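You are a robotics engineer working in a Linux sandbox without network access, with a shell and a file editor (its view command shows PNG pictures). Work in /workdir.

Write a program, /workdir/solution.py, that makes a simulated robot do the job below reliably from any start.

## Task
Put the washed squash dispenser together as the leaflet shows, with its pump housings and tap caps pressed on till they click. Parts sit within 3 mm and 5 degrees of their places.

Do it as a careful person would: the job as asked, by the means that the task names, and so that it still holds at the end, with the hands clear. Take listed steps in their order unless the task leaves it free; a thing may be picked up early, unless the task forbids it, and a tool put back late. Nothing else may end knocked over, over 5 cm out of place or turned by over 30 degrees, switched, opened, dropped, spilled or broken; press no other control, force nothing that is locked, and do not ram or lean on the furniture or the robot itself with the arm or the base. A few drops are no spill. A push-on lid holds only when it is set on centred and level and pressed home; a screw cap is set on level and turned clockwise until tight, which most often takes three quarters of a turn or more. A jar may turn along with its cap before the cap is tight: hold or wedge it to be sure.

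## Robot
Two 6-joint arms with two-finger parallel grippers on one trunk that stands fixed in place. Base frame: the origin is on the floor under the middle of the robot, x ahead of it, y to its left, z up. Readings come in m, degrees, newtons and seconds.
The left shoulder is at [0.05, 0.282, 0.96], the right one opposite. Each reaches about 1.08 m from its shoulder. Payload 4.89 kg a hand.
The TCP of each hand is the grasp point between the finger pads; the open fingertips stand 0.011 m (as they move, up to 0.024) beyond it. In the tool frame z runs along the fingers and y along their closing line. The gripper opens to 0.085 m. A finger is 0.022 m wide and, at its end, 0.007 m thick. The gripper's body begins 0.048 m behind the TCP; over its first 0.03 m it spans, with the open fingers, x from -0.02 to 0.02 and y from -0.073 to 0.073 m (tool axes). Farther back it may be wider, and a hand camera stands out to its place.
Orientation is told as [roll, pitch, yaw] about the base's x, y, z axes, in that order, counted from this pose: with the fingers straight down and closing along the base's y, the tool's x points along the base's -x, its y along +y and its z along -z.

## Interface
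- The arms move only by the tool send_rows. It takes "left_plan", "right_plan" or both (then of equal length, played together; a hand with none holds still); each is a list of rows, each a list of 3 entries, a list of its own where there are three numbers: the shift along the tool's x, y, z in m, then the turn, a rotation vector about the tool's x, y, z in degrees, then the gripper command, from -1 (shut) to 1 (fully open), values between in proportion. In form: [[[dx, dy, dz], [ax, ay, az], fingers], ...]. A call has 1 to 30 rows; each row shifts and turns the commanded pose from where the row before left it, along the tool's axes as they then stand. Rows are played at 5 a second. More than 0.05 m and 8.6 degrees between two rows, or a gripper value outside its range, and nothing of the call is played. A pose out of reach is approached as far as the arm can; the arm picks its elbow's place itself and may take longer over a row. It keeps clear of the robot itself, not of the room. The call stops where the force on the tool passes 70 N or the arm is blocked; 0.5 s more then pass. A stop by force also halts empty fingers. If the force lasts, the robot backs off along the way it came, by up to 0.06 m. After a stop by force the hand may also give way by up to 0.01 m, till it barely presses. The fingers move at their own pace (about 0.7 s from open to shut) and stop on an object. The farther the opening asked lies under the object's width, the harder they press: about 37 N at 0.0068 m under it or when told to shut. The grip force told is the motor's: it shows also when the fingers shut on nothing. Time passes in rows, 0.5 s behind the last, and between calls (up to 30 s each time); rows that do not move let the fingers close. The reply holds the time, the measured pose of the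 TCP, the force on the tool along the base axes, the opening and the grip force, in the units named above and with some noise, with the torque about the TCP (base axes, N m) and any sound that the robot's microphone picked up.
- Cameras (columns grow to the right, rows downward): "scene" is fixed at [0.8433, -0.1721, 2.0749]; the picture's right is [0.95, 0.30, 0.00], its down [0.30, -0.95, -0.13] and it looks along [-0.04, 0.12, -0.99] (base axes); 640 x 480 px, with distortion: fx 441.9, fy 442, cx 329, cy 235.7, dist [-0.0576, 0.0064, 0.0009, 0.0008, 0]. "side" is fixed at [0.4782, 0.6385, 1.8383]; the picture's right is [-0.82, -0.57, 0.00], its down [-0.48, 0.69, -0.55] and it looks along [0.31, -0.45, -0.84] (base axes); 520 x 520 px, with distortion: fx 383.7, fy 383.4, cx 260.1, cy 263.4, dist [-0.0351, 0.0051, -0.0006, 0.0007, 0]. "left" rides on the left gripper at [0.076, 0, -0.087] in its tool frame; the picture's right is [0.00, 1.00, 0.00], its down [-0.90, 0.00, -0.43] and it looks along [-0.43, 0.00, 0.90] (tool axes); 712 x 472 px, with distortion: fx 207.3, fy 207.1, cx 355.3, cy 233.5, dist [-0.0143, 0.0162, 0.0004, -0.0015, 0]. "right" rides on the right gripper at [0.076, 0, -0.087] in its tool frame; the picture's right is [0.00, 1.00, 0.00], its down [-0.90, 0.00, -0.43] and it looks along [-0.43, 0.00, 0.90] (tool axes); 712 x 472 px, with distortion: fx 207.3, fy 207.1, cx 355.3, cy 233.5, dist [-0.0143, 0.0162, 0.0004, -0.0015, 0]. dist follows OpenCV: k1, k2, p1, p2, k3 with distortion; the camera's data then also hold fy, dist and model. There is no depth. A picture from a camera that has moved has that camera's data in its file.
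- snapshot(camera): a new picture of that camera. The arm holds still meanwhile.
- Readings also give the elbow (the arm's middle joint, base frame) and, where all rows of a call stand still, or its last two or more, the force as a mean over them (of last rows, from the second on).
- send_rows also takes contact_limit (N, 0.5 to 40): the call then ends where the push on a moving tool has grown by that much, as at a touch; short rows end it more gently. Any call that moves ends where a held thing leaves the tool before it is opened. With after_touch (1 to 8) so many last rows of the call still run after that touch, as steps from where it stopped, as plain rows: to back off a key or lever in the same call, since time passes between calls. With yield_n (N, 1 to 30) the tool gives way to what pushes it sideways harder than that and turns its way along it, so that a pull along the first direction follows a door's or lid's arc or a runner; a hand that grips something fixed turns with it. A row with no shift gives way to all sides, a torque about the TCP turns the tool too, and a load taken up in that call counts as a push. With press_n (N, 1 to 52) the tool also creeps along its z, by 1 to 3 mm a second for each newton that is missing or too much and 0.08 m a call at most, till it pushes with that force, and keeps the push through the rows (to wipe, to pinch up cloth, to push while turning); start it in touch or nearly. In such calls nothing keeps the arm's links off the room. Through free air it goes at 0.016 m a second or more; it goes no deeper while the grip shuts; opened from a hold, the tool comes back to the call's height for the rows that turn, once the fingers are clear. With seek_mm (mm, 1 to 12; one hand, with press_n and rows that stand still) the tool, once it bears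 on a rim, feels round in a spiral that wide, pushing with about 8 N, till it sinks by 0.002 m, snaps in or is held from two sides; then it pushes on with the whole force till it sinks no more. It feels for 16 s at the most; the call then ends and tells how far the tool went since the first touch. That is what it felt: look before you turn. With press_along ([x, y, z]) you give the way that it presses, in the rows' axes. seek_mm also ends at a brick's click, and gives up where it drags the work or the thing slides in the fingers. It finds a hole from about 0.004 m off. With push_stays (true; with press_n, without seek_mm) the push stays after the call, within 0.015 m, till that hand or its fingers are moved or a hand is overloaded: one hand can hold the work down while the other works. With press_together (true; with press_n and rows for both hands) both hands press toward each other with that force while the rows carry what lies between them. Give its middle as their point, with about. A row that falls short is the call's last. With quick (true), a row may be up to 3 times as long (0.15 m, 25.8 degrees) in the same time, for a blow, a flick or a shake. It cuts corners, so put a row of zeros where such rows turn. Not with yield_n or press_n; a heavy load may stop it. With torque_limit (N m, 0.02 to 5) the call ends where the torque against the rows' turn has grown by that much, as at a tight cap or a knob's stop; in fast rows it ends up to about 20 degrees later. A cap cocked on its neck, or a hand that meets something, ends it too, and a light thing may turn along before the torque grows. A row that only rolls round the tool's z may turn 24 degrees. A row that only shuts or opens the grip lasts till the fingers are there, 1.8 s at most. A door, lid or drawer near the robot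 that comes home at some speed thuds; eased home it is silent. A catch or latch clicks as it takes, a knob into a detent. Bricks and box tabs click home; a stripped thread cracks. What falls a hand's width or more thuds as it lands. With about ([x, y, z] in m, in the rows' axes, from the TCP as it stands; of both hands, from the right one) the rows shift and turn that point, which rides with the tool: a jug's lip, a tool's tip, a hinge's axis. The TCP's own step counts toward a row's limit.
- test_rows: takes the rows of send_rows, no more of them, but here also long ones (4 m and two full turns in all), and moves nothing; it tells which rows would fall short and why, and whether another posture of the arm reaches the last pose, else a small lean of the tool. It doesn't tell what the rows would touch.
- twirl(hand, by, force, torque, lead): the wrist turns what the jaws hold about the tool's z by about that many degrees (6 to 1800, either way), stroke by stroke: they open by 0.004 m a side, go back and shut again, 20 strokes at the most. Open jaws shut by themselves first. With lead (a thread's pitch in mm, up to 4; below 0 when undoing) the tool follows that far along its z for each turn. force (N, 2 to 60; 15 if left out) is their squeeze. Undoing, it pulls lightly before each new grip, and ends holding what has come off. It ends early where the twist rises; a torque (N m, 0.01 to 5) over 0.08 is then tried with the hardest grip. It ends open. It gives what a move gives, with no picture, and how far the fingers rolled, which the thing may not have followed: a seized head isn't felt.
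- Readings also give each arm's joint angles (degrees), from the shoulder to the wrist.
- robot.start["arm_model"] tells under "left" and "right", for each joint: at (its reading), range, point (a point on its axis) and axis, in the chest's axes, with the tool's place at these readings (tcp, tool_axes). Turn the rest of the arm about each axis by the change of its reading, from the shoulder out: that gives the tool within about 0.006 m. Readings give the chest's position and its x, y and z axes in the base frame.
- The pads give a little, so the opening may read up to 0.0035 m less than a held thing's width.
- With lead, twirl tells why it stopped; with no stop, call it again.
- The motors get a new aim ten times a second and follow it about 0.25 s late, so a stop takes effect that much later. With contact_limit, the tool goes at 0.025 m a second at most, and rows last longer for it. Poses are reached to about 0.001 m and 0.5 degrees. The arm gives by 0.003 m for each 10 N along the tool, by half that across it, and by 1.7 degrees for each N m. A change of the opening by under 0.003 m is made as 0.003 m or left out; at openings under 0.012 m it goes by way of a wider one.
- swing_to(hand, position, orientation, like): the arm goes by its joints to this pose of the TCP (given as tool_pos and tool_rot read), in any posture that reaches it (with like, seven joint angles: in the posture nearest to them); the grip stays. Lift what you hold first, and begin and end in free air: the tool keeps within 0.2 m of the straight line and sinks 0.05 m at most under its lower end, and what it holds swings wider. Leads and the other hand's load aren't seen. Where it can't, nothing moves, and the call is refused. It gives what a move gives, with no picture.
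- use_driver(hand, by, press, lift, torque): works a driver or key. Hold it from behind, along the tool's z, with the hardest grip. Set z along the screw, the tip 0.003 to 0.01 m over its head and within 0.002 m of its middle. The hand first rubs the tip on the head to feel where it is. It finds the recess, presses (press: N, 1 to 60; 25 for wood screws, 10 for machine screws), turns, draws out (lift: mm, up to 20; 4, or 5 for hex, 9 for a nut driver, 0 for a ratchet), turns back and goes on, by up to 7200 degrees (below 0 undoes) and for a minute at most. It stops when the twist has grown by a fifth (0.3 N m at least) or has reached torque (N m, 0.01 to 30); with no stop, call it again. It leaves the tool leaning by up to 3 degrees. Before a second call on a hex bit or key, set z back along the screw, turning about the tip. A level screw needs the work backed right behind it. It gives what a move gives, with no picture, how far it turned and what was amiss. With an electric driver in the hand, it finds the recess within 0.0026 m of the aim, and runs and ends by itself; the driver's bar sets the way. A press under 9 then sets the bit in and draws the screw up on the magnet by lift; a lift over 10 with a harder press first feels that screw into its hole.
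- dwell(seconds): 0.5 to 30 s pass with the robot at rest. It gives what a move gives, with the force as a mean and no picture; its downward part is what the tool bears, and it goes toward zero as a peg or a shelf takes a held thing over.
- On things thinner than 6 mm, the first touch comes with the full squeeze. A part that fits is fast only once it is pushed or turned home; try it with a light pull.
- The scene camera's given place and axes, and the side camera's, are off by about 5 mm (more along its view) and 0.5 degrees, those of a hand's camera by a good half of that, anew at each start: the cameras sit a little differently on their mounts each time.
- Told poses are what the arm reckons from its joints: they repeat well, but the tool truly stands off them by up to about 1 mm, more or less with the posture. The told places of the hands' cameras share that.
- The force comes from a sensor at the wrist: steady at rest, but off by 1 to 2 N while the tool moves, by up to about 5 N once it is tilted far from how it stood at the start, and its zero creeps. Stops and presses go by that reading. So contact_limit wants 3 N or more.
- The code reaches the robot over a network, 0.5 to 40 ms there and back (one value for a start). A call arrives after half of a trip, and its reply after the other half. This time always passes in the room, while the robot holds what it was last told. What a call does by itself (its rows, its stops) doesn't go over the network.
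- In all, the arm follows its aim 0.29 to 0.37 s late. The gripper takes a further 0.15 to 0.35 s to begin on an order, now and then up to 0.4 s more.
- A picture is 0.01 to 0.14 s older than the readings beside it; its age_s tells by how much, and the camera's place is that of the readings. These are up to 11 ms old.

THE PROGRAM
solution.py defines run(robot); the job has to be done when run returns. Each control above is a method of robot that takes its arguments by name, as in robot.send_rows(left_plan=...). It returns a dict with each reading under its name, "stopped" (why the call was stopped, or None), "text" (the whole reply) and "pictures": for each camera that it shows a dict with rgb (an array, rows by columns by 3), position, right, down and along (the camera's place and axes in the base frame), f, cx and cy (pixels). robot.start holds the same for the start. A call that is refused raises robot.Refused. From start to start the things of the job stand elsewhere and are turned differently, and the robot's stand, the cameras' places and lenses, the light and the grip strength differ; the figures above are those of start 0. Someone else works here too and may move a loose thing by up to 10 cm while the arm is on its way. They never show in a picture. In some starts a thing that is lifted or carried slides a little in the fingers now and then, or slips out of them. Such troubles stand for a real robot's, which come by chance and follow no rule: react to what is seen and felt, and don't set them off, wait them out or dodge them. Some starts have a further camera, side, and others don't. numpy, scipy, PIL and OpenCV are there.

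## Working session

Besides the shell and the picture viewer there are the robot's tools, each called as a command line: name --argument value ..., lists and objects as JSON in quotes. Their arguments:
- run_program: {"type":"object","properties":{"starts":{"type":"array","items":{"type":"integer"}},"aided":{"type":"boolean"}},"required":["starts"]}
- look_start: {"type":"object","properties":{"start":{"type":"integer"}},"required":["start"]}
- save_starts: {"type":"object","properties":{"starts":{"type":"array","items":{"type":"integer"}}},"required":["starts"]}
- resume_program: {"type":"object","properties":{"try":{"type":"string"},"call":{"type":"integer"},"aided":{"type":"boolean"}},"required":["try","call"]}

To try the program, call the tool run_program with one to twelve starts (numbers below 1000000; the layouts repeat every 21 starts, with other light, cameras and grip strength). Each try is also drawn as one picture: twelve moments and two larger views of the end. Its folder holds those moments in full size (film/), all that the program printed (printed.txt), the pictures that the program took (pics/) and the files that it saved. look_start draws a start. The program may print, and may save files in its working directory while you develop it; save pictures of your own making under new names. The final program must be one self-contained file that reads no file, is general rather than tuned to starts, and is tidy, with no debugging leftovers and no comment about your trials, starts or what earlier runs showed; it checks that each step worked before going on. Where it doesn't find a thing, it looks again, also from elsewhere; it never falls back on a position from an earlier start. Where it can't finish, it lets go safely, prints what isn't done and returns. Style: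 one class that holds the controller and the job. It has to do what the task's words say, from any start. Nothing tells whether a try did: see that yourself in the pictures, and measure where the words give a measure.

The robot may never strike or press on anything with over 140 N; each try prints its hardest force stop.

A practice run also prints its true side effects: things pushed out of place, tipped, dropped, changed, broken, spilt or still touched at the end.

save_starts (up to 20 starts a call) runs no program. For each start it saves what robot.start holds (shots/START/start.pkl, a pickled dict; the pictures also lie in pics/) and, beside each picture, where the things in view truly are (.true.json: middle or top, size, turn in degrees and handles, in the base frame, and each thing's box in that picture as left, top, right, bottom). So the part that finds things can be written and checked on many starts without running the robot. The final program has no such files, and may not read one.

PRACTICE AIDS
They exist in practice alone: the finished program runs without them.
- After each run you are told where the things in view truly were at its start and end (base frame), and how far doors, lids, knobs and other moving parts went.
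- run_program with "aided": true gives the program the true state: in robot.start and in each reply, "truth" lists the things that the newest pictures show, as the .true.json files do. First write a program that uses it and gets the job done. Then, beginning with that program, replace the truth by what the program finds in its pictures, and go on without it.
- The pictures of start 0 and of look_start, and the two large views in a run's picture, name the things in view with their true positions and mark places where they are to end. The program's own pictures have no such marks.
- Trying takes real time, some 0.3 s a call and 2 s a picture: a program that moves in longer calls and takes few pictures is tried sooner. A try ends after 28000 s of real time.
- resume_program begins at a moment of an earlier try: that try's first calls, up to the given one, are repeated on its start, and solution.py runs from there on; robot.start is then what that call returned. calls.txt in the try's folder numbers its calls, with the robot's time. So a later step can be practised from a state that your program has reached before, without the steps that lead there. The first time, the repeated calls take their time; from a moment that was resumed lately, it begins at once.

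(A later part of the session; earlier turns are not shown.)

```bash
cd /workdir && sed -n 1,400p src/f_job.py
```

```text
# ---------------------------------------------------------------- the job

WORK_AREA = Record(pose=frame([-0.06, 0, 0]), half=(0.255, 0.67))
SURVEY = [(-0.3, 0.44), (-0.02, 0.4), (-0.1, 0.1), (-0.3, 0.16), (-0.3, -0.16), (-0.1, -0.1), (-0.02, -0.4), (-0.3, -0.44)]
SURVEY_SHIFTS = [(0, 0), (-0.05, -0.09), (0.04, 0.08)]
LEAST_SCORES = (0.25, 0.2, 0.12)
CLOSE_UPS = [(-0.04, 0.05), (-0.1, 0), (-0.04, -0.05)]
SPARE_SPOTS = np.array([[upright([x, y, 0], yaw) for yaw in range(0, 360, 30)]
                        for x in (-0.22, -0.15, -0.08, -0.01) for y in np.arange(-0.56, 0.57, 0.07)])
DETOUR = 4.0
CELL = 0.04
TABLE_FRONT = -0.33
TOUCH = 4
TRIES = 12
# A sample of how far a seat may lie from where it was seen: along x, along y and, at the part's end, by a turn.
LIKELY_ERRORS = np.random.default_rng(0).normal(size=(2000, 3)) * np.resize([0.7, 0.7, 0.7, 1.5], 2000)[:, None] * MM


class Assembler:
    """Controls the two arms, one at a time, and does the job."""

    def __init__(self, robot):
        self.robot = robot
        self.reply = robot.start
        self.mounts = {hand: camera_mount(robot.start["pictures"][hand]) for hand in SIDE}
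        self.hand = "left"
        self.aim = self.tool()
        self.fingers = OPEN
        self.base = None
        self.parts = []
        self.load = None
        self.clicked = False
        self.surveys = 0
        self.grasp_tried = frame()
        self.grasps_failed = []

    # ------------------------------------------------------------ readings

    def tool(self, hand=None):
        hand = hand or self.hand
        return frame(self.reply[hand + "_tool_pos"], turn("xyz", self.reply[hand + "_tool_rot"]) @ FINGERS_DOWN)

    def gap(self, hand=None):
        return self.reply[(hand or self.hand) + "_finger_gap"]

    def force(self):
        return np.array(self.reply[self.hand + "_wrist_force"])

    def load_pose(self):
        return self.tool() @ self.load.held

    def tool_for(self, poses):
        """Where the tool is when the load is at these poses."""
        return poses @ inverse(self.load.held)

    def height_over(self, pose):
        """How far the load, or else the empty hand, is over the pose."""
        return ((self.load_pose() if self.load else self.tool()) - pose)[2, 3]

    def look(self, camera=None):
        """A new view, by default from the working hand, without what the gripper hides."""
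        camera = camera or self.hand
        picture = self.robot.snapshot(camera=camera)["pictures"][camera]
        if camera not in SIDE:
            return make_view(picture, frame(picture["position"], np.transpose([picture[key] for key in ("right", "down", "along")])))
        view = make_view(picture, self.tool(camera) @ self.mounts[camera])
        for block in hand_blocks(self.gap(camera)):
            cover(view, apply(self.tool(camera), block), 1)
        return view

    # ------------------------------------------------------------ moving

    def play(self, poses, **options):
        """Send tool poses as rows. False where a touch ended them."""
        while poses:
            rows = []
            for pose in poses[:30]:
                step = inverse(self.aim) @ pose
                rows.append([step[:3, 3].tolist(), spin_of(step[:3, :3]).tolist(), 2 * self.fingers / OPEN - 1])
                self.aim = pose
            self.reply = self.robot.send_rows(**{self.hand + "_plan": rows}, **options)
            self.clicked |= "snap" in self.reply["text"]
            stop, played = self.reply["stopped"], len(rows)
            if stop:
                self.aim = self.tool()
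                played = apart(np.array(poses[:30]), self.aim).argmin()
            if self.load and self.gap() < self.load.grasp.width - min(0.005, self.load.grasp.width / 2):
                lost, self.load = self.load.part, None
                raise RuntimeError(f"the {lost.kind.name} {'slipped out of' if stop else 'is not between'} the fingers")
            if stop and "left the tool" not in stop:
                if "contact_limit" not in options:
                    raise RuntimeError(f"the arm was stopped: {stop}")
                return False
            poses = poses[played:]
        return True

    def move(self, pose, step=0.03, still=0, **options):
        """Go on a straight line."""
        start = self.aim
        shift, twist = pose[:3, 3] - start[:3, 3], spin_of(pose[:3, :3] @ start[:3, :3].T)
        count = int(max(np.linalg.norm(shift) / step, np.linalg.norm(twist) / 8)) + 1
        line = [frame(start[:3, 3] + shift * part, spin(twist * part) @ start[:3, :3]) for part in np.arange(1, count + 1) / count]
        return self.play(line + [pose] * still, **options)

    def rise(self, height, step=0.015):
        """Go straight up, or as far up as the arm reaches."""
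        self.aim = self.tool()
        line = shifted(np.array([self.aim] * 8), np.linspace(0, height, 8)[:, None] * UP)
        spans = np.hypot(*posture_for(self.hand, line)[:, 1:3].T)
        self.move(line[spans <= max(STRETCH - 0.002, spans[0])][-1], step, still=2)

    def lower(self, depth, limit=TOUCH, step=0.002):
        """Go straight down till something is touched. True where nothing was."""
        return self.move(shifted(self.aim, -depth * UP), step, contact_limit=limit)

    def swing(self, pose):
        """Go by the joints on a route that is clear of everything known."""
        path = self.route(posture_for(self.hand, self.tool()), posture_for(self.hand, pose))
        self.aim = self.tool()
        self.play([*arm_at(self.hand, path)[0], pose, pose])

    def hover(self, pose, tries=4):
        """Come down to the pose from a little above till the hand stands exactly there."""
        for done in range(tries):
            self.play([shifted(pose, 0.005 * UP), pose, pose, pose])
            tool, gain = self.tool(), 1 / (done + 1)
            miss = pose[:3, 3] - tool[:3, 3]
            self.aim = frame(pose[:3, 3] - gain * miss, spin(gain * spin_of(tool[:3, :3] @ pose[:3, :3].T)) @ pose[:3, :3])
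            if np.hypot(*miss[:2]) < 0.3 * MM:
                break
        self.aim = frame(tool[:3, 3], self.aim[:3, :3])

    def press(self, free, force, done, way=-UP):
        """Push harder step by step, and only along the way, till it is done or the force is reached.

        free: the force on the hand when it touches nothing."""
        for _ in range(60):
            push = self.force() - free
            if done() or push[2] > force:
                break
            step = (way * (push[2] + 3) + push) * [0.22, 0.22, 0.6]
            self.move(shifted(self.aim, np.clip(step, -2.5, 2.5) * MM), still=2)
        return done()

    def ease_off(self, lift=0.0):
        """End a push."""
        self.move(frame(self.tool()[:3, 3] + lift * UP, self.aim[:3, :3]), still=1)

    def grip(self, gap):
        self.fingers = min(gap, OPEN)
        self.play([self.aim])

    def park(self):
        self.swing(frame([0.42, 0.3 * SIDE[self.hand], 1.02], FINGERS_DOWN))

    def use(self, hand):
        """Rest the working arm where it is the other's turn."""
        if hand != self.hand:
            self.park()
            self.hand = hand
            self.aim = self.tool()
            self.fingers = min(self.gap(), OPEN)

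    # ------------------------------------------------------------ keeping clear

    def clearances(self, hand, postures, gap, target=None):
        """For each posture how far arm, hand and load stay from each solid. The fingers may touch the target."""
        poses, corners = arm_at(hand, postures)
        fingers = finger_balls(gap)
        balls = np.vstack([fingers, body_balls(gap)])
        if self.load:
            balls = np.vstack([balls, np.pad(apply(self.load.held, self.load.part.kind.skin), ((0, 0), (0, 1)))])
        forearm = np.linspace(corners[:, 0], corners[:, 1], 7, axis=1)
        wrist = np.linspace(corners[:, 1], corners[:, 2], 3, axis=1)
        centres = np.concatenate([apply(poses, balls[:, :3]), forearm, wrist, corners[:, 3:]], 1)
        radii = np.pad(balls[:, 3], (0, 11), constant_values=0.062)
        things = [(np.eye(4), [TRUNK, RESTING_ARM[hand]], 0, 0)]
        if self.base:
            things.append((self.table(), ROOM + BASE.solids, 0, 0))
        things += [(part.pose, part.kind.solids, len(fingers) * (part is target), 0.003 * (not part.seat and part is not target))
                   for part in self.parts if not (self.load and part is self.load.part)]
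        room = []
        for pose, solids, first, doubt in things:
            local = apply(inverse(pose), centres[:, first:])
            room += [(distance(solid, local) - radii[first:]).min(1) - doubt for solid in solids]
        return np.stack(room, 1)

    def costs(self, hand, poses, gap, height=0.0, target=None):
        """How awkward each tool pose is when it is reached from that height; endless where it can't be."""
        flat = poses.reshape(-1, 4, 4)
        postures = posture_for(hand, flat)
        cost = strain(postures) + strain(posture_for(hand, shifted(flat, height * UP))) / 2
        reached = np.isfinite(cost)
        if reached.any():
            room = self.clearances(hand, postures[reached], gap, target)
            cost[reached] += np.where(room.min(1) < MM, np.inf, 2 * (np.clip(1 - room / 0.02, 0, 1) ** 2).sum(1))
        return cost.reshape(poses.shape[:-2])

    def effort(self, hand, poses):
        """A small cost for the way that the arm has to go to these poses."""
        change = np.abs(posture_for(hand, poses) - posture_for(hand, self.tool(hand)))
        return 0.2 * (hand != self.hand) + np.sqrt(change @ [0.001, 0.1, 0.1, 0.001, 0.001, 0.001])

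    def route(self, start, end):
        """The postures from start to end that arch no higher than it takes to keep clear."""
        gap = max(self.fingers, self.gap())
        at_ends = self.clearances(self.hand, np.array([start, end]), gap).min(0)
        for margin, vias in product((0.012, 0.005, 0) if self.load else (0.03, 0.012, 0.005, 0), routes(start, end)):
            path = through(self.hand, [start, *vias, end], 0.025 if self.load else 0.04)
            between = np.vstack([path, (path[1:] + path[:-1]) / 2])
            if (self.clearances(self.hand, between, gap) > np.minimum(margin, at_ends - 0.004)).all():
                return path
        raise RuntimeError("there is no clear way for the arm")

    def harm(self, tools):
        """How bad it would be if the load fell from the hand at these poses: the worse, the higher it is
        and the nearer to other things or to the table's edge."""
        points = apply(tools @ self.load.held, self.load.part.kind.skin)
        drop, landing = points[..., 2].min(1) - TABLE, points * [1, 1, 0] + (TABLE + 0.008) * UP
        harm = 1 + (drop / 0.07) ** 2 + 4 * np.exp((TABLE_FRONT - apply(inverse(self.table()), landing)[..., 0].min(1)) / 0.05)
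        for other in [self.base, *self.parts]:
            if other is not self.load.part and not other.seat:
                local = apply(inverse(other.pose), landing)
                room = np.min([distance(solid, local).min(1) for solid in other.kind.solids], 0)
                harm += (1 + 35 * other.kind.skin[:, 2].max()) * np.clip(1 - room / (0.02 + drop / 4), 0, 1)
        return harm

    def low_route(self, start, end):
        """Tool poses that take the load from start to end without tipping it about, low and over the bare table
        as far as that goes; none where there is no such way. The nodes count cells from the start and steps of the turn."""
        def tools(nodes):
            poses, share = shifted(np.array([start] * len(nodes)), CELL * nodes[:, :3] @ axes.T), nodes[:, 3:] / steps
            poses[:, :3, :3] = turn("z", yaw * share) @ start[:3, :3] @ spin(tip * share)
            return poses

        def hindrance(nodes, margin):
            postures = posture_for(self.hand, tools(nodes))
            cost = strain(postures, 0.5)
            reached = np.isfinite(cost)
            room = self.clearances(self.hand, postures[reached], self.load.grasp.width) - np.minimum(0, at_ends - 0.004 - margin)
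            cost[reached] += np.where(room.min(1) < margin, np.inf, 3 * np.clip(1 - room / 0.04, 0, 1).max(1) ** 2)
            return cost

        axes, (yaw, tip) = self.table()[:3, :3], swivel(self.hand, start, end)
        angle = abs(yaw) + np.linalg.norm(tip)
        steps = max(1, round(angle / 30))
        goal = (end - start)[:3, 3] @ axes / CELL
        first, last = np.floor(np.minimum(goal, 0) - [0, 3, 0]), np.ceil(np.maximum(goal, [0, 0, 3]) + [1, 3, 1])
        first[0] = min(first[0], round((TABLE_FRONT + 0.06 - (inverse(self.table()) @ start)[0, 3]) / CELL))
        lattice = product(*map(np.arange, first * [1, 1, 0], last + 1), range(steps + 1))
        nodes = np.array([(0, 0, 0, 0), (*goal, steps), *filter(any, lattice)], float)
        at_ends = self.clearances(self.hand, posture_for(self.hand, tools(nodes[:2])), self.load.grasp.width).min(0)
        cost = np.r_[0, 0, hindrance(nodes[2:], 0.015)]
        nodes = nodes[np.isfinite(cost)]
        cost = cost[np.isfinite(cost)] + self.harm(tools(nodes))
        rolls, per_row = posture_for(self.hand, tools(nodes))[:, 5], np.array([CELL / 0.025] * 3 + [angle / steps / 8])
        pairs = cKDTree(nodes).query_pairs(1.8, output_type="ndarray")
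        weights = cost[pairs].sum(1) * (np.linalg.norm(np.diff(nodes[pairs], axis=1)[:, 0] * per_row, axis=1) + 0.01)
        weights[np.ptp(rolls[pairs], axis=1) > 90] = np.inf
        while chain := cheapest_chain(pairs, weights, len(nodes)):
            legs = list(zip(chain, chain[1:]))
            blocked = [leg for leg in legs if np.isinf(hindrance(np.linspace(*nodes[list(leg)], 7)[1:-1], 0.012)).any()]
            if not blocked:
                rows = np.r_[0, np.cumsum(np.linalg.norm(np.diff(nodes[chain], axis=0) * per_row, axis=1))]
                along = np.linspace(0, rows[-1], int(rows[-1]) + 2)[1:]
                return list(tools(np.transpose([np.interp(along, rows, column) for column in nodes[chain].T])))
            for leg in blocked:
                weights[(pairs == sorted(leg)).all(1)] = np.inf
        return []

    def vantage(self, pose, back=0.0, aside=0.0):
        """A clear pose near this one to look from: moved back from where the fingers point, aside and, if need be, up."""
        ahead = pose[:3, 2] * [1, 1, 0]
        shift = aside * pose[:3, 1] - back * ahead / (np.linalg.norm(ahead) + 1e-9)
        shifts = [share * shift + height * UP for share in (1, 0.6, 0.3, 0) for height in (0, 0.02, 0.045)]
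        poses = shifted(np.array([pose] * len(shifts)), np.array(shifts))
        postures = posture_for(self.hand, poses)
        good = np.isfinite(strain(postures, 0.2)) & (self.clearances(self.hand, postures, max(self.fingers, self.gap())).min(1) > 0.008)
        return poses[good.argmax()] if good.any() else pose

    # ------------------------------------------------------------ finding things

    def table(self):
        """The base's frame at the table's own height."""
        return shifted(self.base.pose, (TABLE - self.base.pose[2, 3]) * UP)

    def work_area(self):
        return Record(pose=self.table() @ WORK_AREA.pose, half=WORK_AREA.half)

    def find_base(self):
        """Find the base in the scene camera's picture, else in those of the resting hands."""
        area = Record(pose=frame([0.85, 0, TABLE]), half=(0.45, 0.9))
        for cameras in (["scene"], SIDE):
            views = [self.look(camera) for camera in cameras]
            for view in views:
                tell_colours(view, area)
            found = find(BASE, views, area)[0]
            if found.score > 0.25:
                self.base = Record(kind=BASE, pose=found.pose, seat=None)
                return
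        raise RuntimeError("the dispenser's base is not to be seen")

    def view_over(self, place, lowest):
        """A picture of the table from above a place in the base's frame; None where no hand gets there."""
        point = apply(self.base.pose, [*place, lowest])
        choices = list(product((0, 0.07, 0.14), range(0, 360, 15), (26, 40)))
        poses = np.array([frame(point + height * UP, leaning(heading, lean)) for height, heading, lean in choices])
        liking = np.array([5 * height - np.cos(np.radians(heading - yaw_of(self.base.pose))) for height, heading, _ in choices])
        costs = {hand: self.costs(hand, shifted(poses, -0.03 * UP), OPEN, 0.03) + liking + self.effort(hand, poses) for hand in SIDE}
        hand = min(SIDE, key=lambda hand: costs[hand].min())
        if np.isinf(costs[hand].min()):
            return None
        self.use(hand)
        self.fingers = OPEN
        self.swing(poses[costs[hand].argmin()])
        return self.look()

    def views_over(self, places, lowest):
        return [view for place in places if (view := self.view_over(place, lowest))]

    def survey(self, upset=None):
        """Look the table over and note where the base and the loose parts are; again from elsewhere while one is missing.

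        upset: the sort of which one may have fallen over. At last that is supposed of every sort."""
        views = []
        for least in LEAST_SCORES:
            self.parts = [part for part in self.parts if part.seat]
            shift = SURVEY_SHIFTS[self.surveys % len(SURVEY_SHIFTS)]
            self.surveys += 1
            views += self.views_over(np.add(SURVEY[::SIDE[self.hand]], shift), 0.28)
            self.measure_base(views)
            self.take_stock(views, least, SEARCH_ORDER if least == LEAST_SCORES[-1] else [upset])
            if not any(self.missing(sort) for sort in SEARCH_ORDER):
                return

    def missing(self, sort):
        return (LEAFLET_ORDER.count(sort) or 1) - sum(part.kind is sort for part in self.parts)

    def measure_base(self, views):
        guesses = [shifted(self.base.pose, [x, y, 0]) for x, y in ((0, 0), *product((-0.012, 0.012), repeat=2))]
        fits = [fit(self.guide(BASE), views, guess, [20, 20, 0.1, 0.01, 0.01, 4], (14, 9, 6, 4, 2.5, 1.5)) for guess in guesses]
        change = max(fits, key=lambda found: found.score).pose @ inverse(self.base.pose)
        for part in [self.base, *self.parts]:
            part.pose = change @ part.pose

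    def take_stock(self, views, least, upset):
        """Note the loose parts that score at least so much, the plainest first; each hides its place from further searches."""
        views = [Record(**{**vars(view), "free": view.free.copy()}) for view in views]
        for view in views:
            tell_colours(view, self.work_area())
        for part in [self.base, Record(kind=LEAFLET, pose=self.base.pose), *self.parts]:
            self.hide(part, views)
        for bar in (least + 0.15, least):
            for sort in filter(self.missing, SEARCH_ORDER):
                for found in find(sort, views, self.work_area(), self.missing(sort), sort in upset):
                    if found.score > bar:
                        self.parts.append(Record(kind=sort, pose=found.pose, seat=None))
                        self.hide(self.parts[-1], views)

    @staticmethod
    def hide(part, views):
        for view, solid in product(views, part.kind.solids):
            cover(view, apply(part.pose, skin(solid, 1)), 1)

    # ------------------------------------------------------------ planning

    def free_seats(self, sort):
        parents = [part for part in [self.base, *self.parts] if part.kind.name == sort.parent and (part is self.base or part.seat)]
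        taken = [part.seat for part in self.parts if part.kind is sort and part.seat]
        return [Record(parent=parent, place=place) for parent, place in product(parents, sort.seats)
                if not any(seat.parent is parent and seat.place is place for seat in taken)]

    def free_spots(self, part, rest=frame()):
        """Poses on the table for setting a part down meanwhile, and whether there is room at each."""
        points = apply(SPARE_SPOTS @ rest, part.kind.skin)
        room = (points[..., 0] > -0.3) & (np.abs(points[..., 1]) < 0.65)
        for other in [self.base, *self.parts]:
            local = apply(inverse(other.pose) @ self.table(), points)
            for solid in other.kind.solids if other is not part else ():
                room &= distance(solid, local) > 0.025
        return self.table() @ SPARE_SPOTS @ rest, room.all(-1)

    def grasp_costs(self, grasps, poses, height, target=None, lift=0.0):
        """Costs and wrist rolls by hand, grasp and pose of the part. lift: how far over the poses it may be let go."""
        tools = shifted(poses, lift * UP) @ np.array([grasp.tool for grasp in grasps])[:, None]
        openings = np.array([grasp.opening for grasp in grasps])
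        costs = np.zeros((2, *tools.shape[:2]))
        for (index, hand), opening in product(enumerate(SIDE), set(openings)):
            costs[index, openings == opening] = self.costs(hand, tools[openings == opening], opening, height, target)
        costs += np.array([grasp.cost for grasp in grasps])[:, None]
        rolls = np.array([posture_for(hand, tools)[..., 5] for hand in SIDE])
        return Record(grasps=grasps, poses=poses, tools=tools, costs=costs, rolls=rolls)

    def ways_to_take(self, part):
        shape = part.kind.fallen if lies(part.pose) else part.kind.standing
        starts = self.grasp_costs(shape.grasps, part.pose @ shape.turns, 0.05, part)
        starts.costs += [self.effort(hand, starts.tools) + shape.turn_costs for hand in SIDE]
        for failed in self.grasps_failed:
```

```bash
cd /workdir && sed -n 400,740p src/f_job.py
```

```text
        for failed in self.grasps_failed:
            starts.costs += (apart(starts.tools, failed) < 0.02) & (angle_between(starts.tools, failed) < 15)
        return starts

    @staticmethod
    def cheapest(part, starts, ends, extra, seat=None):
        """The cheapest way to take a part from one of its starting poses to one of the ends."""
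        roll = np.abs(starts.rolls[..., None] - ends.rolls[:, :, None])
        total = starts.costs[..., None] + (ends.costs + extra)[:, :, None] + 0.003 * roll
        total[roll > (190 if part.kind.heavy else 360)] = np.inf
        if np.isinf(total.min(initial=np.inf)):
            return Record(cost=np.inf)
        hand, grasp, start, end = np.unravel_index(total.argmin(), total.shape)
        return Record(cost=total.min(), part=part, hand=list(SIDE)[hand], grasp=starts.grasps[grasp],
                      start=starts.poses[start], end=ends.poses[end], seat=seat)

    def by_way_of_the_table(self, part, starts, seats):
        """The first leg for a part that has to be stood on the table and gripped anew to get to a seat."""
        spots, free = self.free_spots(part)
        ends = self.grasp_costs(part.kind.grasps, spots[free], 0.06, part)
        alike = min(len(part.kind.turns), spots.shape[1])
        last_leg = np.min([seat.costs.min(-1, keepdims=True) for seat in seats], 0)
        for _ in range(2):
            onward = np.full(free.shape, np.inf)
            onward[free] = (ends.costs + last_leg).min((0, 1)) + DETOUR
            onward = np.tile(onward.reshape(len(spots), alike, -1).min(1), alike)[free]
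            last_leg = np.minimum(last_leg, (ends.costs + onward).min(-1, keepdims=True, initial=np.inf))
        if lies(part.pose):
            return self.stand_up(part, starts, self.grasp_costs(starts.grasps, spots[free], 0.06, part, 0.0035), onward)
        return self.cheapest(part, starts, ends, onward)

    def stand_up(self, part, starts, ends, onward):
        """The first leg for a part on its side: to stand it up, or else to lay it where that can be done."""
        way = self.cheapest(part, starts, ends, onward)
        if way.cost > 4 * DETOUR:
            spots, free = self.free_spots(part, part.kind.fallen.rest)
            laid = self.grasp_costs(starts.grasps, spots[free], 0.06, part)
            onward = (laid.costs + (ends.costs + onward).min(-1, keepdims=True, initial=np.inf)).min((0, 1)) + 2 * DETOUR
            way = min(way, self.cheapest(part, starts, laid, onward), key=lambda way: way.cost)
        return way

    def plan(self, sort):
        """Which part of this sort to take next, with which hand and grasp, and where to."""
        loose = [(part, self.ways_to_take(part)) for part in self.parts if part.kind is sort and not part.seat]
        if self.missing(sort):
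            raise RuntimeError(f"a {sort.name} is not to be seen")
        seats = self.free_seats(sort)
        ends = [self.grasp_costs(sort.grasps, seat.parent.pose @ seat.place @ sort.turns, sort.above, lift=0.004) for seat in seats]
        ways = [self.cheapest(part, start, end, 4 * apart(part.pose, end.poses[0]) ** 2, seat)
                for part, start in loose if not lies(part.pose) for seat, end in zip(seats, ends)]
        if all(way.cost > 3 * DETOUR for way in ways):
            ways += [self.by_way_of_the_table(part, start, ends) for part, start in loose]
        best = min(ways, key=lambda way: way.cost)
        if np.isinf(best.cost):
            raise RuntimeError(f"no hand gets the {sort.name} to its place")
        return best

    # ------------------------------------------------------------ taking a part

    def approach(self, sort):
        """Go over the next part and see that it is where it was. Gives the plan for it."""
        seen = None
        for _ in range(4):
            way = self.plan(sort)
            self.grasp_tried = way.start @ way.grasp.tool
            if way.part is seen and (way.hand == self.hand or lies(way.start)):
                break
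            if lies(way.start):
                middle = (inverse(self.base.pose) @ way.start @ inverse(sort.fallen.rest))[:2, 3]
                views = self.views_over(middle + CLOSE_UPS, 0.1)
            else:
                self.use(way.hand)
                self.fingers = way.grasp.opening
                self.swing(self.vantage(shifted(self.grasp_tried, 0.055 * UP), back=0.035))
                views = [self.look()]
            seen = way.part
            found = fit_standing(sort, views, seen.pose, 3, reaches=(8, 5, 3, 2, 1.5))
            if found.score < 0.55 or apart(found.pose, seen.pose) > 0.01:
                raise RuntimeError(f"the {sort.name} isn't where it was")
            seen.pose, way.start = found.pose, found.pose @ inverse(seen.pose) @ way.start
        return way

    def take(self, way):
        """Grip the part and carry it to over where it is to go."""
        tool, sort = way.start @ way.grasp.tool, way.part.kind
        self.use(way.hand)
        self.fingers = way.grasp.opening
        self.swing(shifted(tool, 0.04 * UP))
        self.aim = self.tool()
        if not self.move(tool, 0.005, contact_limit=TOUCH + 1) and apart(self.tool(), tool) > 0.003:
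            raise RuntimeError(f"something is in the way to the {sort.name}")
        held = inverse(self.tool()) @ way.start
        held[1, 3] -= (held @ way.grasp.pivot)[1, 3]
        self.load = Record(part=way.part, grasp=way.grasp, held=held, origin=way.start)
        route = self.low_route(shifted(self.tool(), 0.05 * UP), self.tool_for(shifted(way.end, sort.above * UP)))
        self.grip(0)
        if abs(self.gap() - way.grasp.width) > 0.0025:
            self.load = None
            raise RuntimeError(f"the fingers missed the {sort.name}")
        self.rise(0.05)
        self.measure_load(self.look())
        self.play(route)

    def measure_load(self, view):
        """Note how the part sits between the fingers. Where it doesn't show there, see whether it has slid and tipped."""
        def fitted(slide=0, tip=0):
            guess = shifted(self.load_pose(), -slide * MM * UP) @ pivot @ frame(rotation=turn("y", tip)) @ inverse(pivot)
            return fit(sort.held_edges, [view], guess, spread, pivot=pivot)

        sort, pivot = self.load.part.kind, self.load.grasp.pivot
        spread = [2, 2 if sort is SEAL else 0.15, 0.5, 0.5, 1, 1 if sort.period else 0.01]
        found = fitted()
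        if found.score < 0.7 and sort.plain:
            slid = max((fitted(*change) for change in product((2, 4, 6, 8, 10), (0, -5, 5))), key=lambda found: found.score)
            found = slid if slid.score > found.score + 0.25 else found
        if found.score > 0.7:
            self.load.held = inverse(self.tool()) @ found.pose

    def let_go(self):
        """Ease off, open the fingers a little and draw the hand up."""
        grasp, self.load = self.load.grasp, None
        self.ease_off()
        self.grip(grasp.width + 0.009)
        self.rise(0.055)

    def set_down(self, pose):
        part = self.load.part
        self.swing(self.tool_for(shifted(pose, 0.03 * UP)))
        self.aim = self.tool()
        self.lower(0.04, step=0.003)
        if self.height_over(pose) > 0.009:
            raise RuntimeError(f"the {part.kind.name} can't be set down there")
        part.pose = pose
        self.let_go()

    def put_aside(self):
        """Set the load down where there is room, or else where it came from."""
        spots, free = self.free_spots(self.load.part)
        poses = np.concatenate([[self.load.origin], spots[free]])
        tools = self.tool_for(shifted(poses, 0.004 * UP))
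        costs = self.costs(self.hand, tools, self.load.grasp.opening, 0.05) + self.effort(self.hand, tools)
        costs[0] = 3 * DETOUR
        self.set_down(poses[costs.argmin()])

    # ------------------------------------------------------------ fitting a part

    def guide(self, sort):
        """The edges that show where a part of this sort belongs."""
        housings = [round(part.seat.place[1, 3] / MM) for part in self.parts if part.kind is HOUSING and part.seat]
        return sort.guide or (lambda eye: base_edges(eye, housings))

    def line_up(self, seat, place):
        """Carry the part over its seat and measure both there. Gives the part's pose when it is seated."""
        sort, views = self.load.part.kind, []
        for aside in (sort.aside, -sort.aside):
            self.swing(self.vantage(self.tool_for(shifted(seat.parent.pose @ place, sort.above * UP)), 0.045, aside))
            views.append(self.look())
            self.measure_load(views[-1])
            if sort is not BOWL:
                self.hide(Record(kind=sort, pose=self.load_pose()), views[-1:])
        turn_spread = 1 if sort.guide in (None, rim_edges) else 0.01
        found = fit(self.guide(sort), views, seat.parent.pose, [2, 2, 0.7, 0.01, 0.01, turn_spread], (6, 4, 2.5, 1.5))
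        if found.score > 0.3:
            seat.parent.pose = found.pose
        self.swing(self.tool_for(shifted(seat.parent.pose @ place, sort.above * UP)))
        return seat.parent.pose @ place

    def feel_in(self, goal, hops=12):
        """Lower the part; where it lands on the rim, lift it and try where the opening is likeliest.
        Gives the force on the free hand once the part has gone in, else None."""
        def goes_in(shifts):
            return np.exp(-0.5 * (np.linalg.norm(shifts[..., None, :] - errors, axis=-1) / sort.play) ** 4)

        sort = self.load.part.kind
        errors = LIKELY_ERRORS * [1, 1, sort.period == 180]
        belief, shift, height = np.ones(len(errors)), np.zeros(3), sort.rim + 0.009
        self.aim = self.tool()
        if not self.move(self.tool_for(shifted(goal, (height + 0.005) * UP)), 0.005, contact_limit=TOUCH):
            return None
        for hop in range(hops):
            self.hover(self.tool_for(goal @ upright([*shift[:2], height], np.degrees(shift[2] / sort.size))), 2 if hop else 4)
            free = self.force()
            self.lower(height + 0.003)
            if self.press(free, sort.probe, lambda: self.clicked or self.height_over(goal) < max(sort.rim / 2, sort.rim - 0.0027)):
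                return free
            landed = inverse(goal) @ self.load_pose()
            if landed[2, 3] > sort.rim + 0.002:
                self.load.held = inverse(self.tool()) @ shifted(self.load_pose(), (sort.rim - landed[2, 3]) * UP)
            belief *= (1 - 0.7 * goes_in(shift)) * (1 - 0.7 * goes_in(np.r_[landed[:2, 3], shift[2]]))
            shift, height = errors[(goes_in(errors[:500]) @ belief).argmax()], sort.rim + 0.003
            self.ease_off(0.004)
        return None

    def press_home(self, goal, free):
        """Push the held part down till it is there or has clicked. True where it is home."""
        sort, back = self.load.part.kind, self.base.pose[:3, 0]
        depth = -4.5 * MM if sort.clicks else 1.2 * MM
        self.press(free, sort.force, lambda: self.height_over(goal) < depth or sort.clicks and self.clicked, sort.slant * back - UP)
        return self.clicked if sort.clicks else self.height_over(goal) < (6.5 if sort.rim > 0.012 else 2.5) * MM

    def fit_in(self, way):
        """Put the load on its seat. From when it hangs over the seat, that is where it is looked for if it slips."""
        part, seat, sort = way.part, way.seat, way.part.kind
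        place = upright(seat.place[:3, 3], yaw_of(inverse(seat.parent.pose) @ way.end))
        self.clicked = part.felt_home = part.tight = False
        for _ in range(2):
            goal = self.line_up(seat, place)
            part.pose, part.seat = shifted(goal, -sort.sink * UP), seat
            part.seen_from = self.tool_for(shifted(goal, 0.055 * UP))
            free = self.feel_in(goal)
            if free is not None:
                part.felt_home = self.press_home(goal, free) and not sort.sink
                if part.felt_home or sort.shoulders:
                    part.tight = not part.felt_home or not sort.clicks and (self.force() - free)[2] > 8
                    return self.let_go()
            self.ease_off()
            self.rise(sort.above - self.height_over(goal))
            part.seat = None
        raise RuntimeError(f"the {sort.name} doesn't go in")

    def push_down(self, part):
        """With a fingertip on either side of its middle, push a part that fits tightly down to its seat."""
        sort = part.kind
        gap, top = np.array(sort.shoulders) * MM
        choices = list(product(range(0, 360, 10), LEANS))
        poses = np.array([pinch(apply(part.pose, top * UP), heading, lean, gap) for heading, lean in choices])
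        costs = self.costs(self.hand, poses, gap + 0.009, 0.05, part) + self.effort(self.hand, poses)
        if np.isinf(costs.min()):
            raise RuntimeError(f"the fingers don't get to the {sort.name}")
        goal = poses[(costs + [LEANS[lean] for _, lean in choices]).argmin()]
        ahead = goal[:3, 2] * [1, 1, 0] / np.hypot(*goal[:2, 2])
        self.fingers = gap
        self.swing(shifted(goal, 0.045 * UP))
        for shift in (0.004, 0.009, -0.003):
            self.fingers = gap
            self.hover(shifted(goal, 0.031 * UP + shift * ahead), 2)
            free = self.force()
            self.lower(0.036, 6)
            self.press(free, 46, lambda: self.clicked if sort.clicks else
                       self.height_over(goal) < 0.5 * MM and (self.force() - free)[2] > 28)
            part.felt_home = self.clicked if sort.clicks else self.height_over(goal) < 1.5 * MM
            self.ease_off()
            self.grip(gap + 0.004)
            self.rise(0.034 - self.height_over(goal))
            if part.felt_home:
                break

    def sits(self, part):
        """Look from two sides whether the part is on its seat and no higher."""
        def high(found):
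            return (found.pose - part.pose)[2, 3] > 0.0045

        sort, views = part.kind, []
        for aside in (0.035, -0.035):
            self.swing(self.vantage(part.seen_from, 0.035, aside))
            views.append(self.look())
        spread = [2, 2, 3, 1.5, 1.5, 1 if sort.period else 0.01]
        best = max((fit(sort.seated_edges, views, shifted(part.pose, height * UP), spread) for height in (0, 0.007, 0.014)),
                   key=lambda found: found.score - 0.12 * high(found))
        return best.score > 0.3 and not high(best)

    def settle(self, part):
        """See that a part on its seat is home, and push it there where it isn't. False where it has come off."""
        for push in (part.tight, True):
            if push and part.kind.shoulders:
                self.push_down(part)
            if self.sits(part) and (part.felt_home or not part.kind.clicks):
                return True
        seat, part.seat = part.seat, None
        self.survey(part.kind)
        if part.felt_home and self.missing(part.kind):
            print(f"the {part.kind.name} was felt to go home and lies nowhere else")
            part.seat = seat
            self.parts.append(part)
        return part.seat is not None

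    # ------------------------------------------------------------ the whole job

    def recover(self):
        """After a mishap: get the hand empty and clear."""
        self.ease_off()
        if self.load:
            self.load.part.seat = None
            self.rise(0.03)
            self.put_aside()
        else:
            self.grip(max(self.fingers, self.gap() + 0.01))
            self.rise(0.08)

    def install(self, sort):
        """Bring one part of this sort to its seat, over again after each mishap."""
        in_order, way = not self.missing(sort), None
        for _ in range(TRIES):
            try:
                if not in_order:
                    self.recover()
                    self.survey(sort)
                    in_order = True
                if not (way and way.part.seat):
                    way = self.approach(sort)
                    self.take(way)
                    if not way.seat:
                        self.set_down(way.end)
                        continue
                    self.fit_in(way)
                self.use(way.hand)
                if self.settle(way.part):
                    return
            except RuntimeError as mishap:
                print(f"trying again: {mishap}")
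                self.grasps_failed.append(self.grasp_tried)
                in_order = False
        raise RuntimeError(f"the {sort.name} couldn't be fitted")

    def left_to_do(self):
        return LEAFLET_ORDER[sum(part.seat is not None for part in self.parts):]

    def assemble(self):
        for sort in self.left_to_do():
            self.install(sort)

    def run(self):
        try:
            self.use("right")
            self.park()
            self.find_base()
            self.survey()
            self.assemble()
        except (RuntimeError, self.robot.Refused) as trouble:
            print(f"stopped: {trouble}; not done: {', '.join(sort.name for sort in self.left_to_do())}")
            with suppress(RuntimeError, self.robot.Refused):
                self.recover()
        with suppress(RuntimeError, self.robot.Refused):
            self.park()


def run(robot):
    Assembler(robot).run()
```

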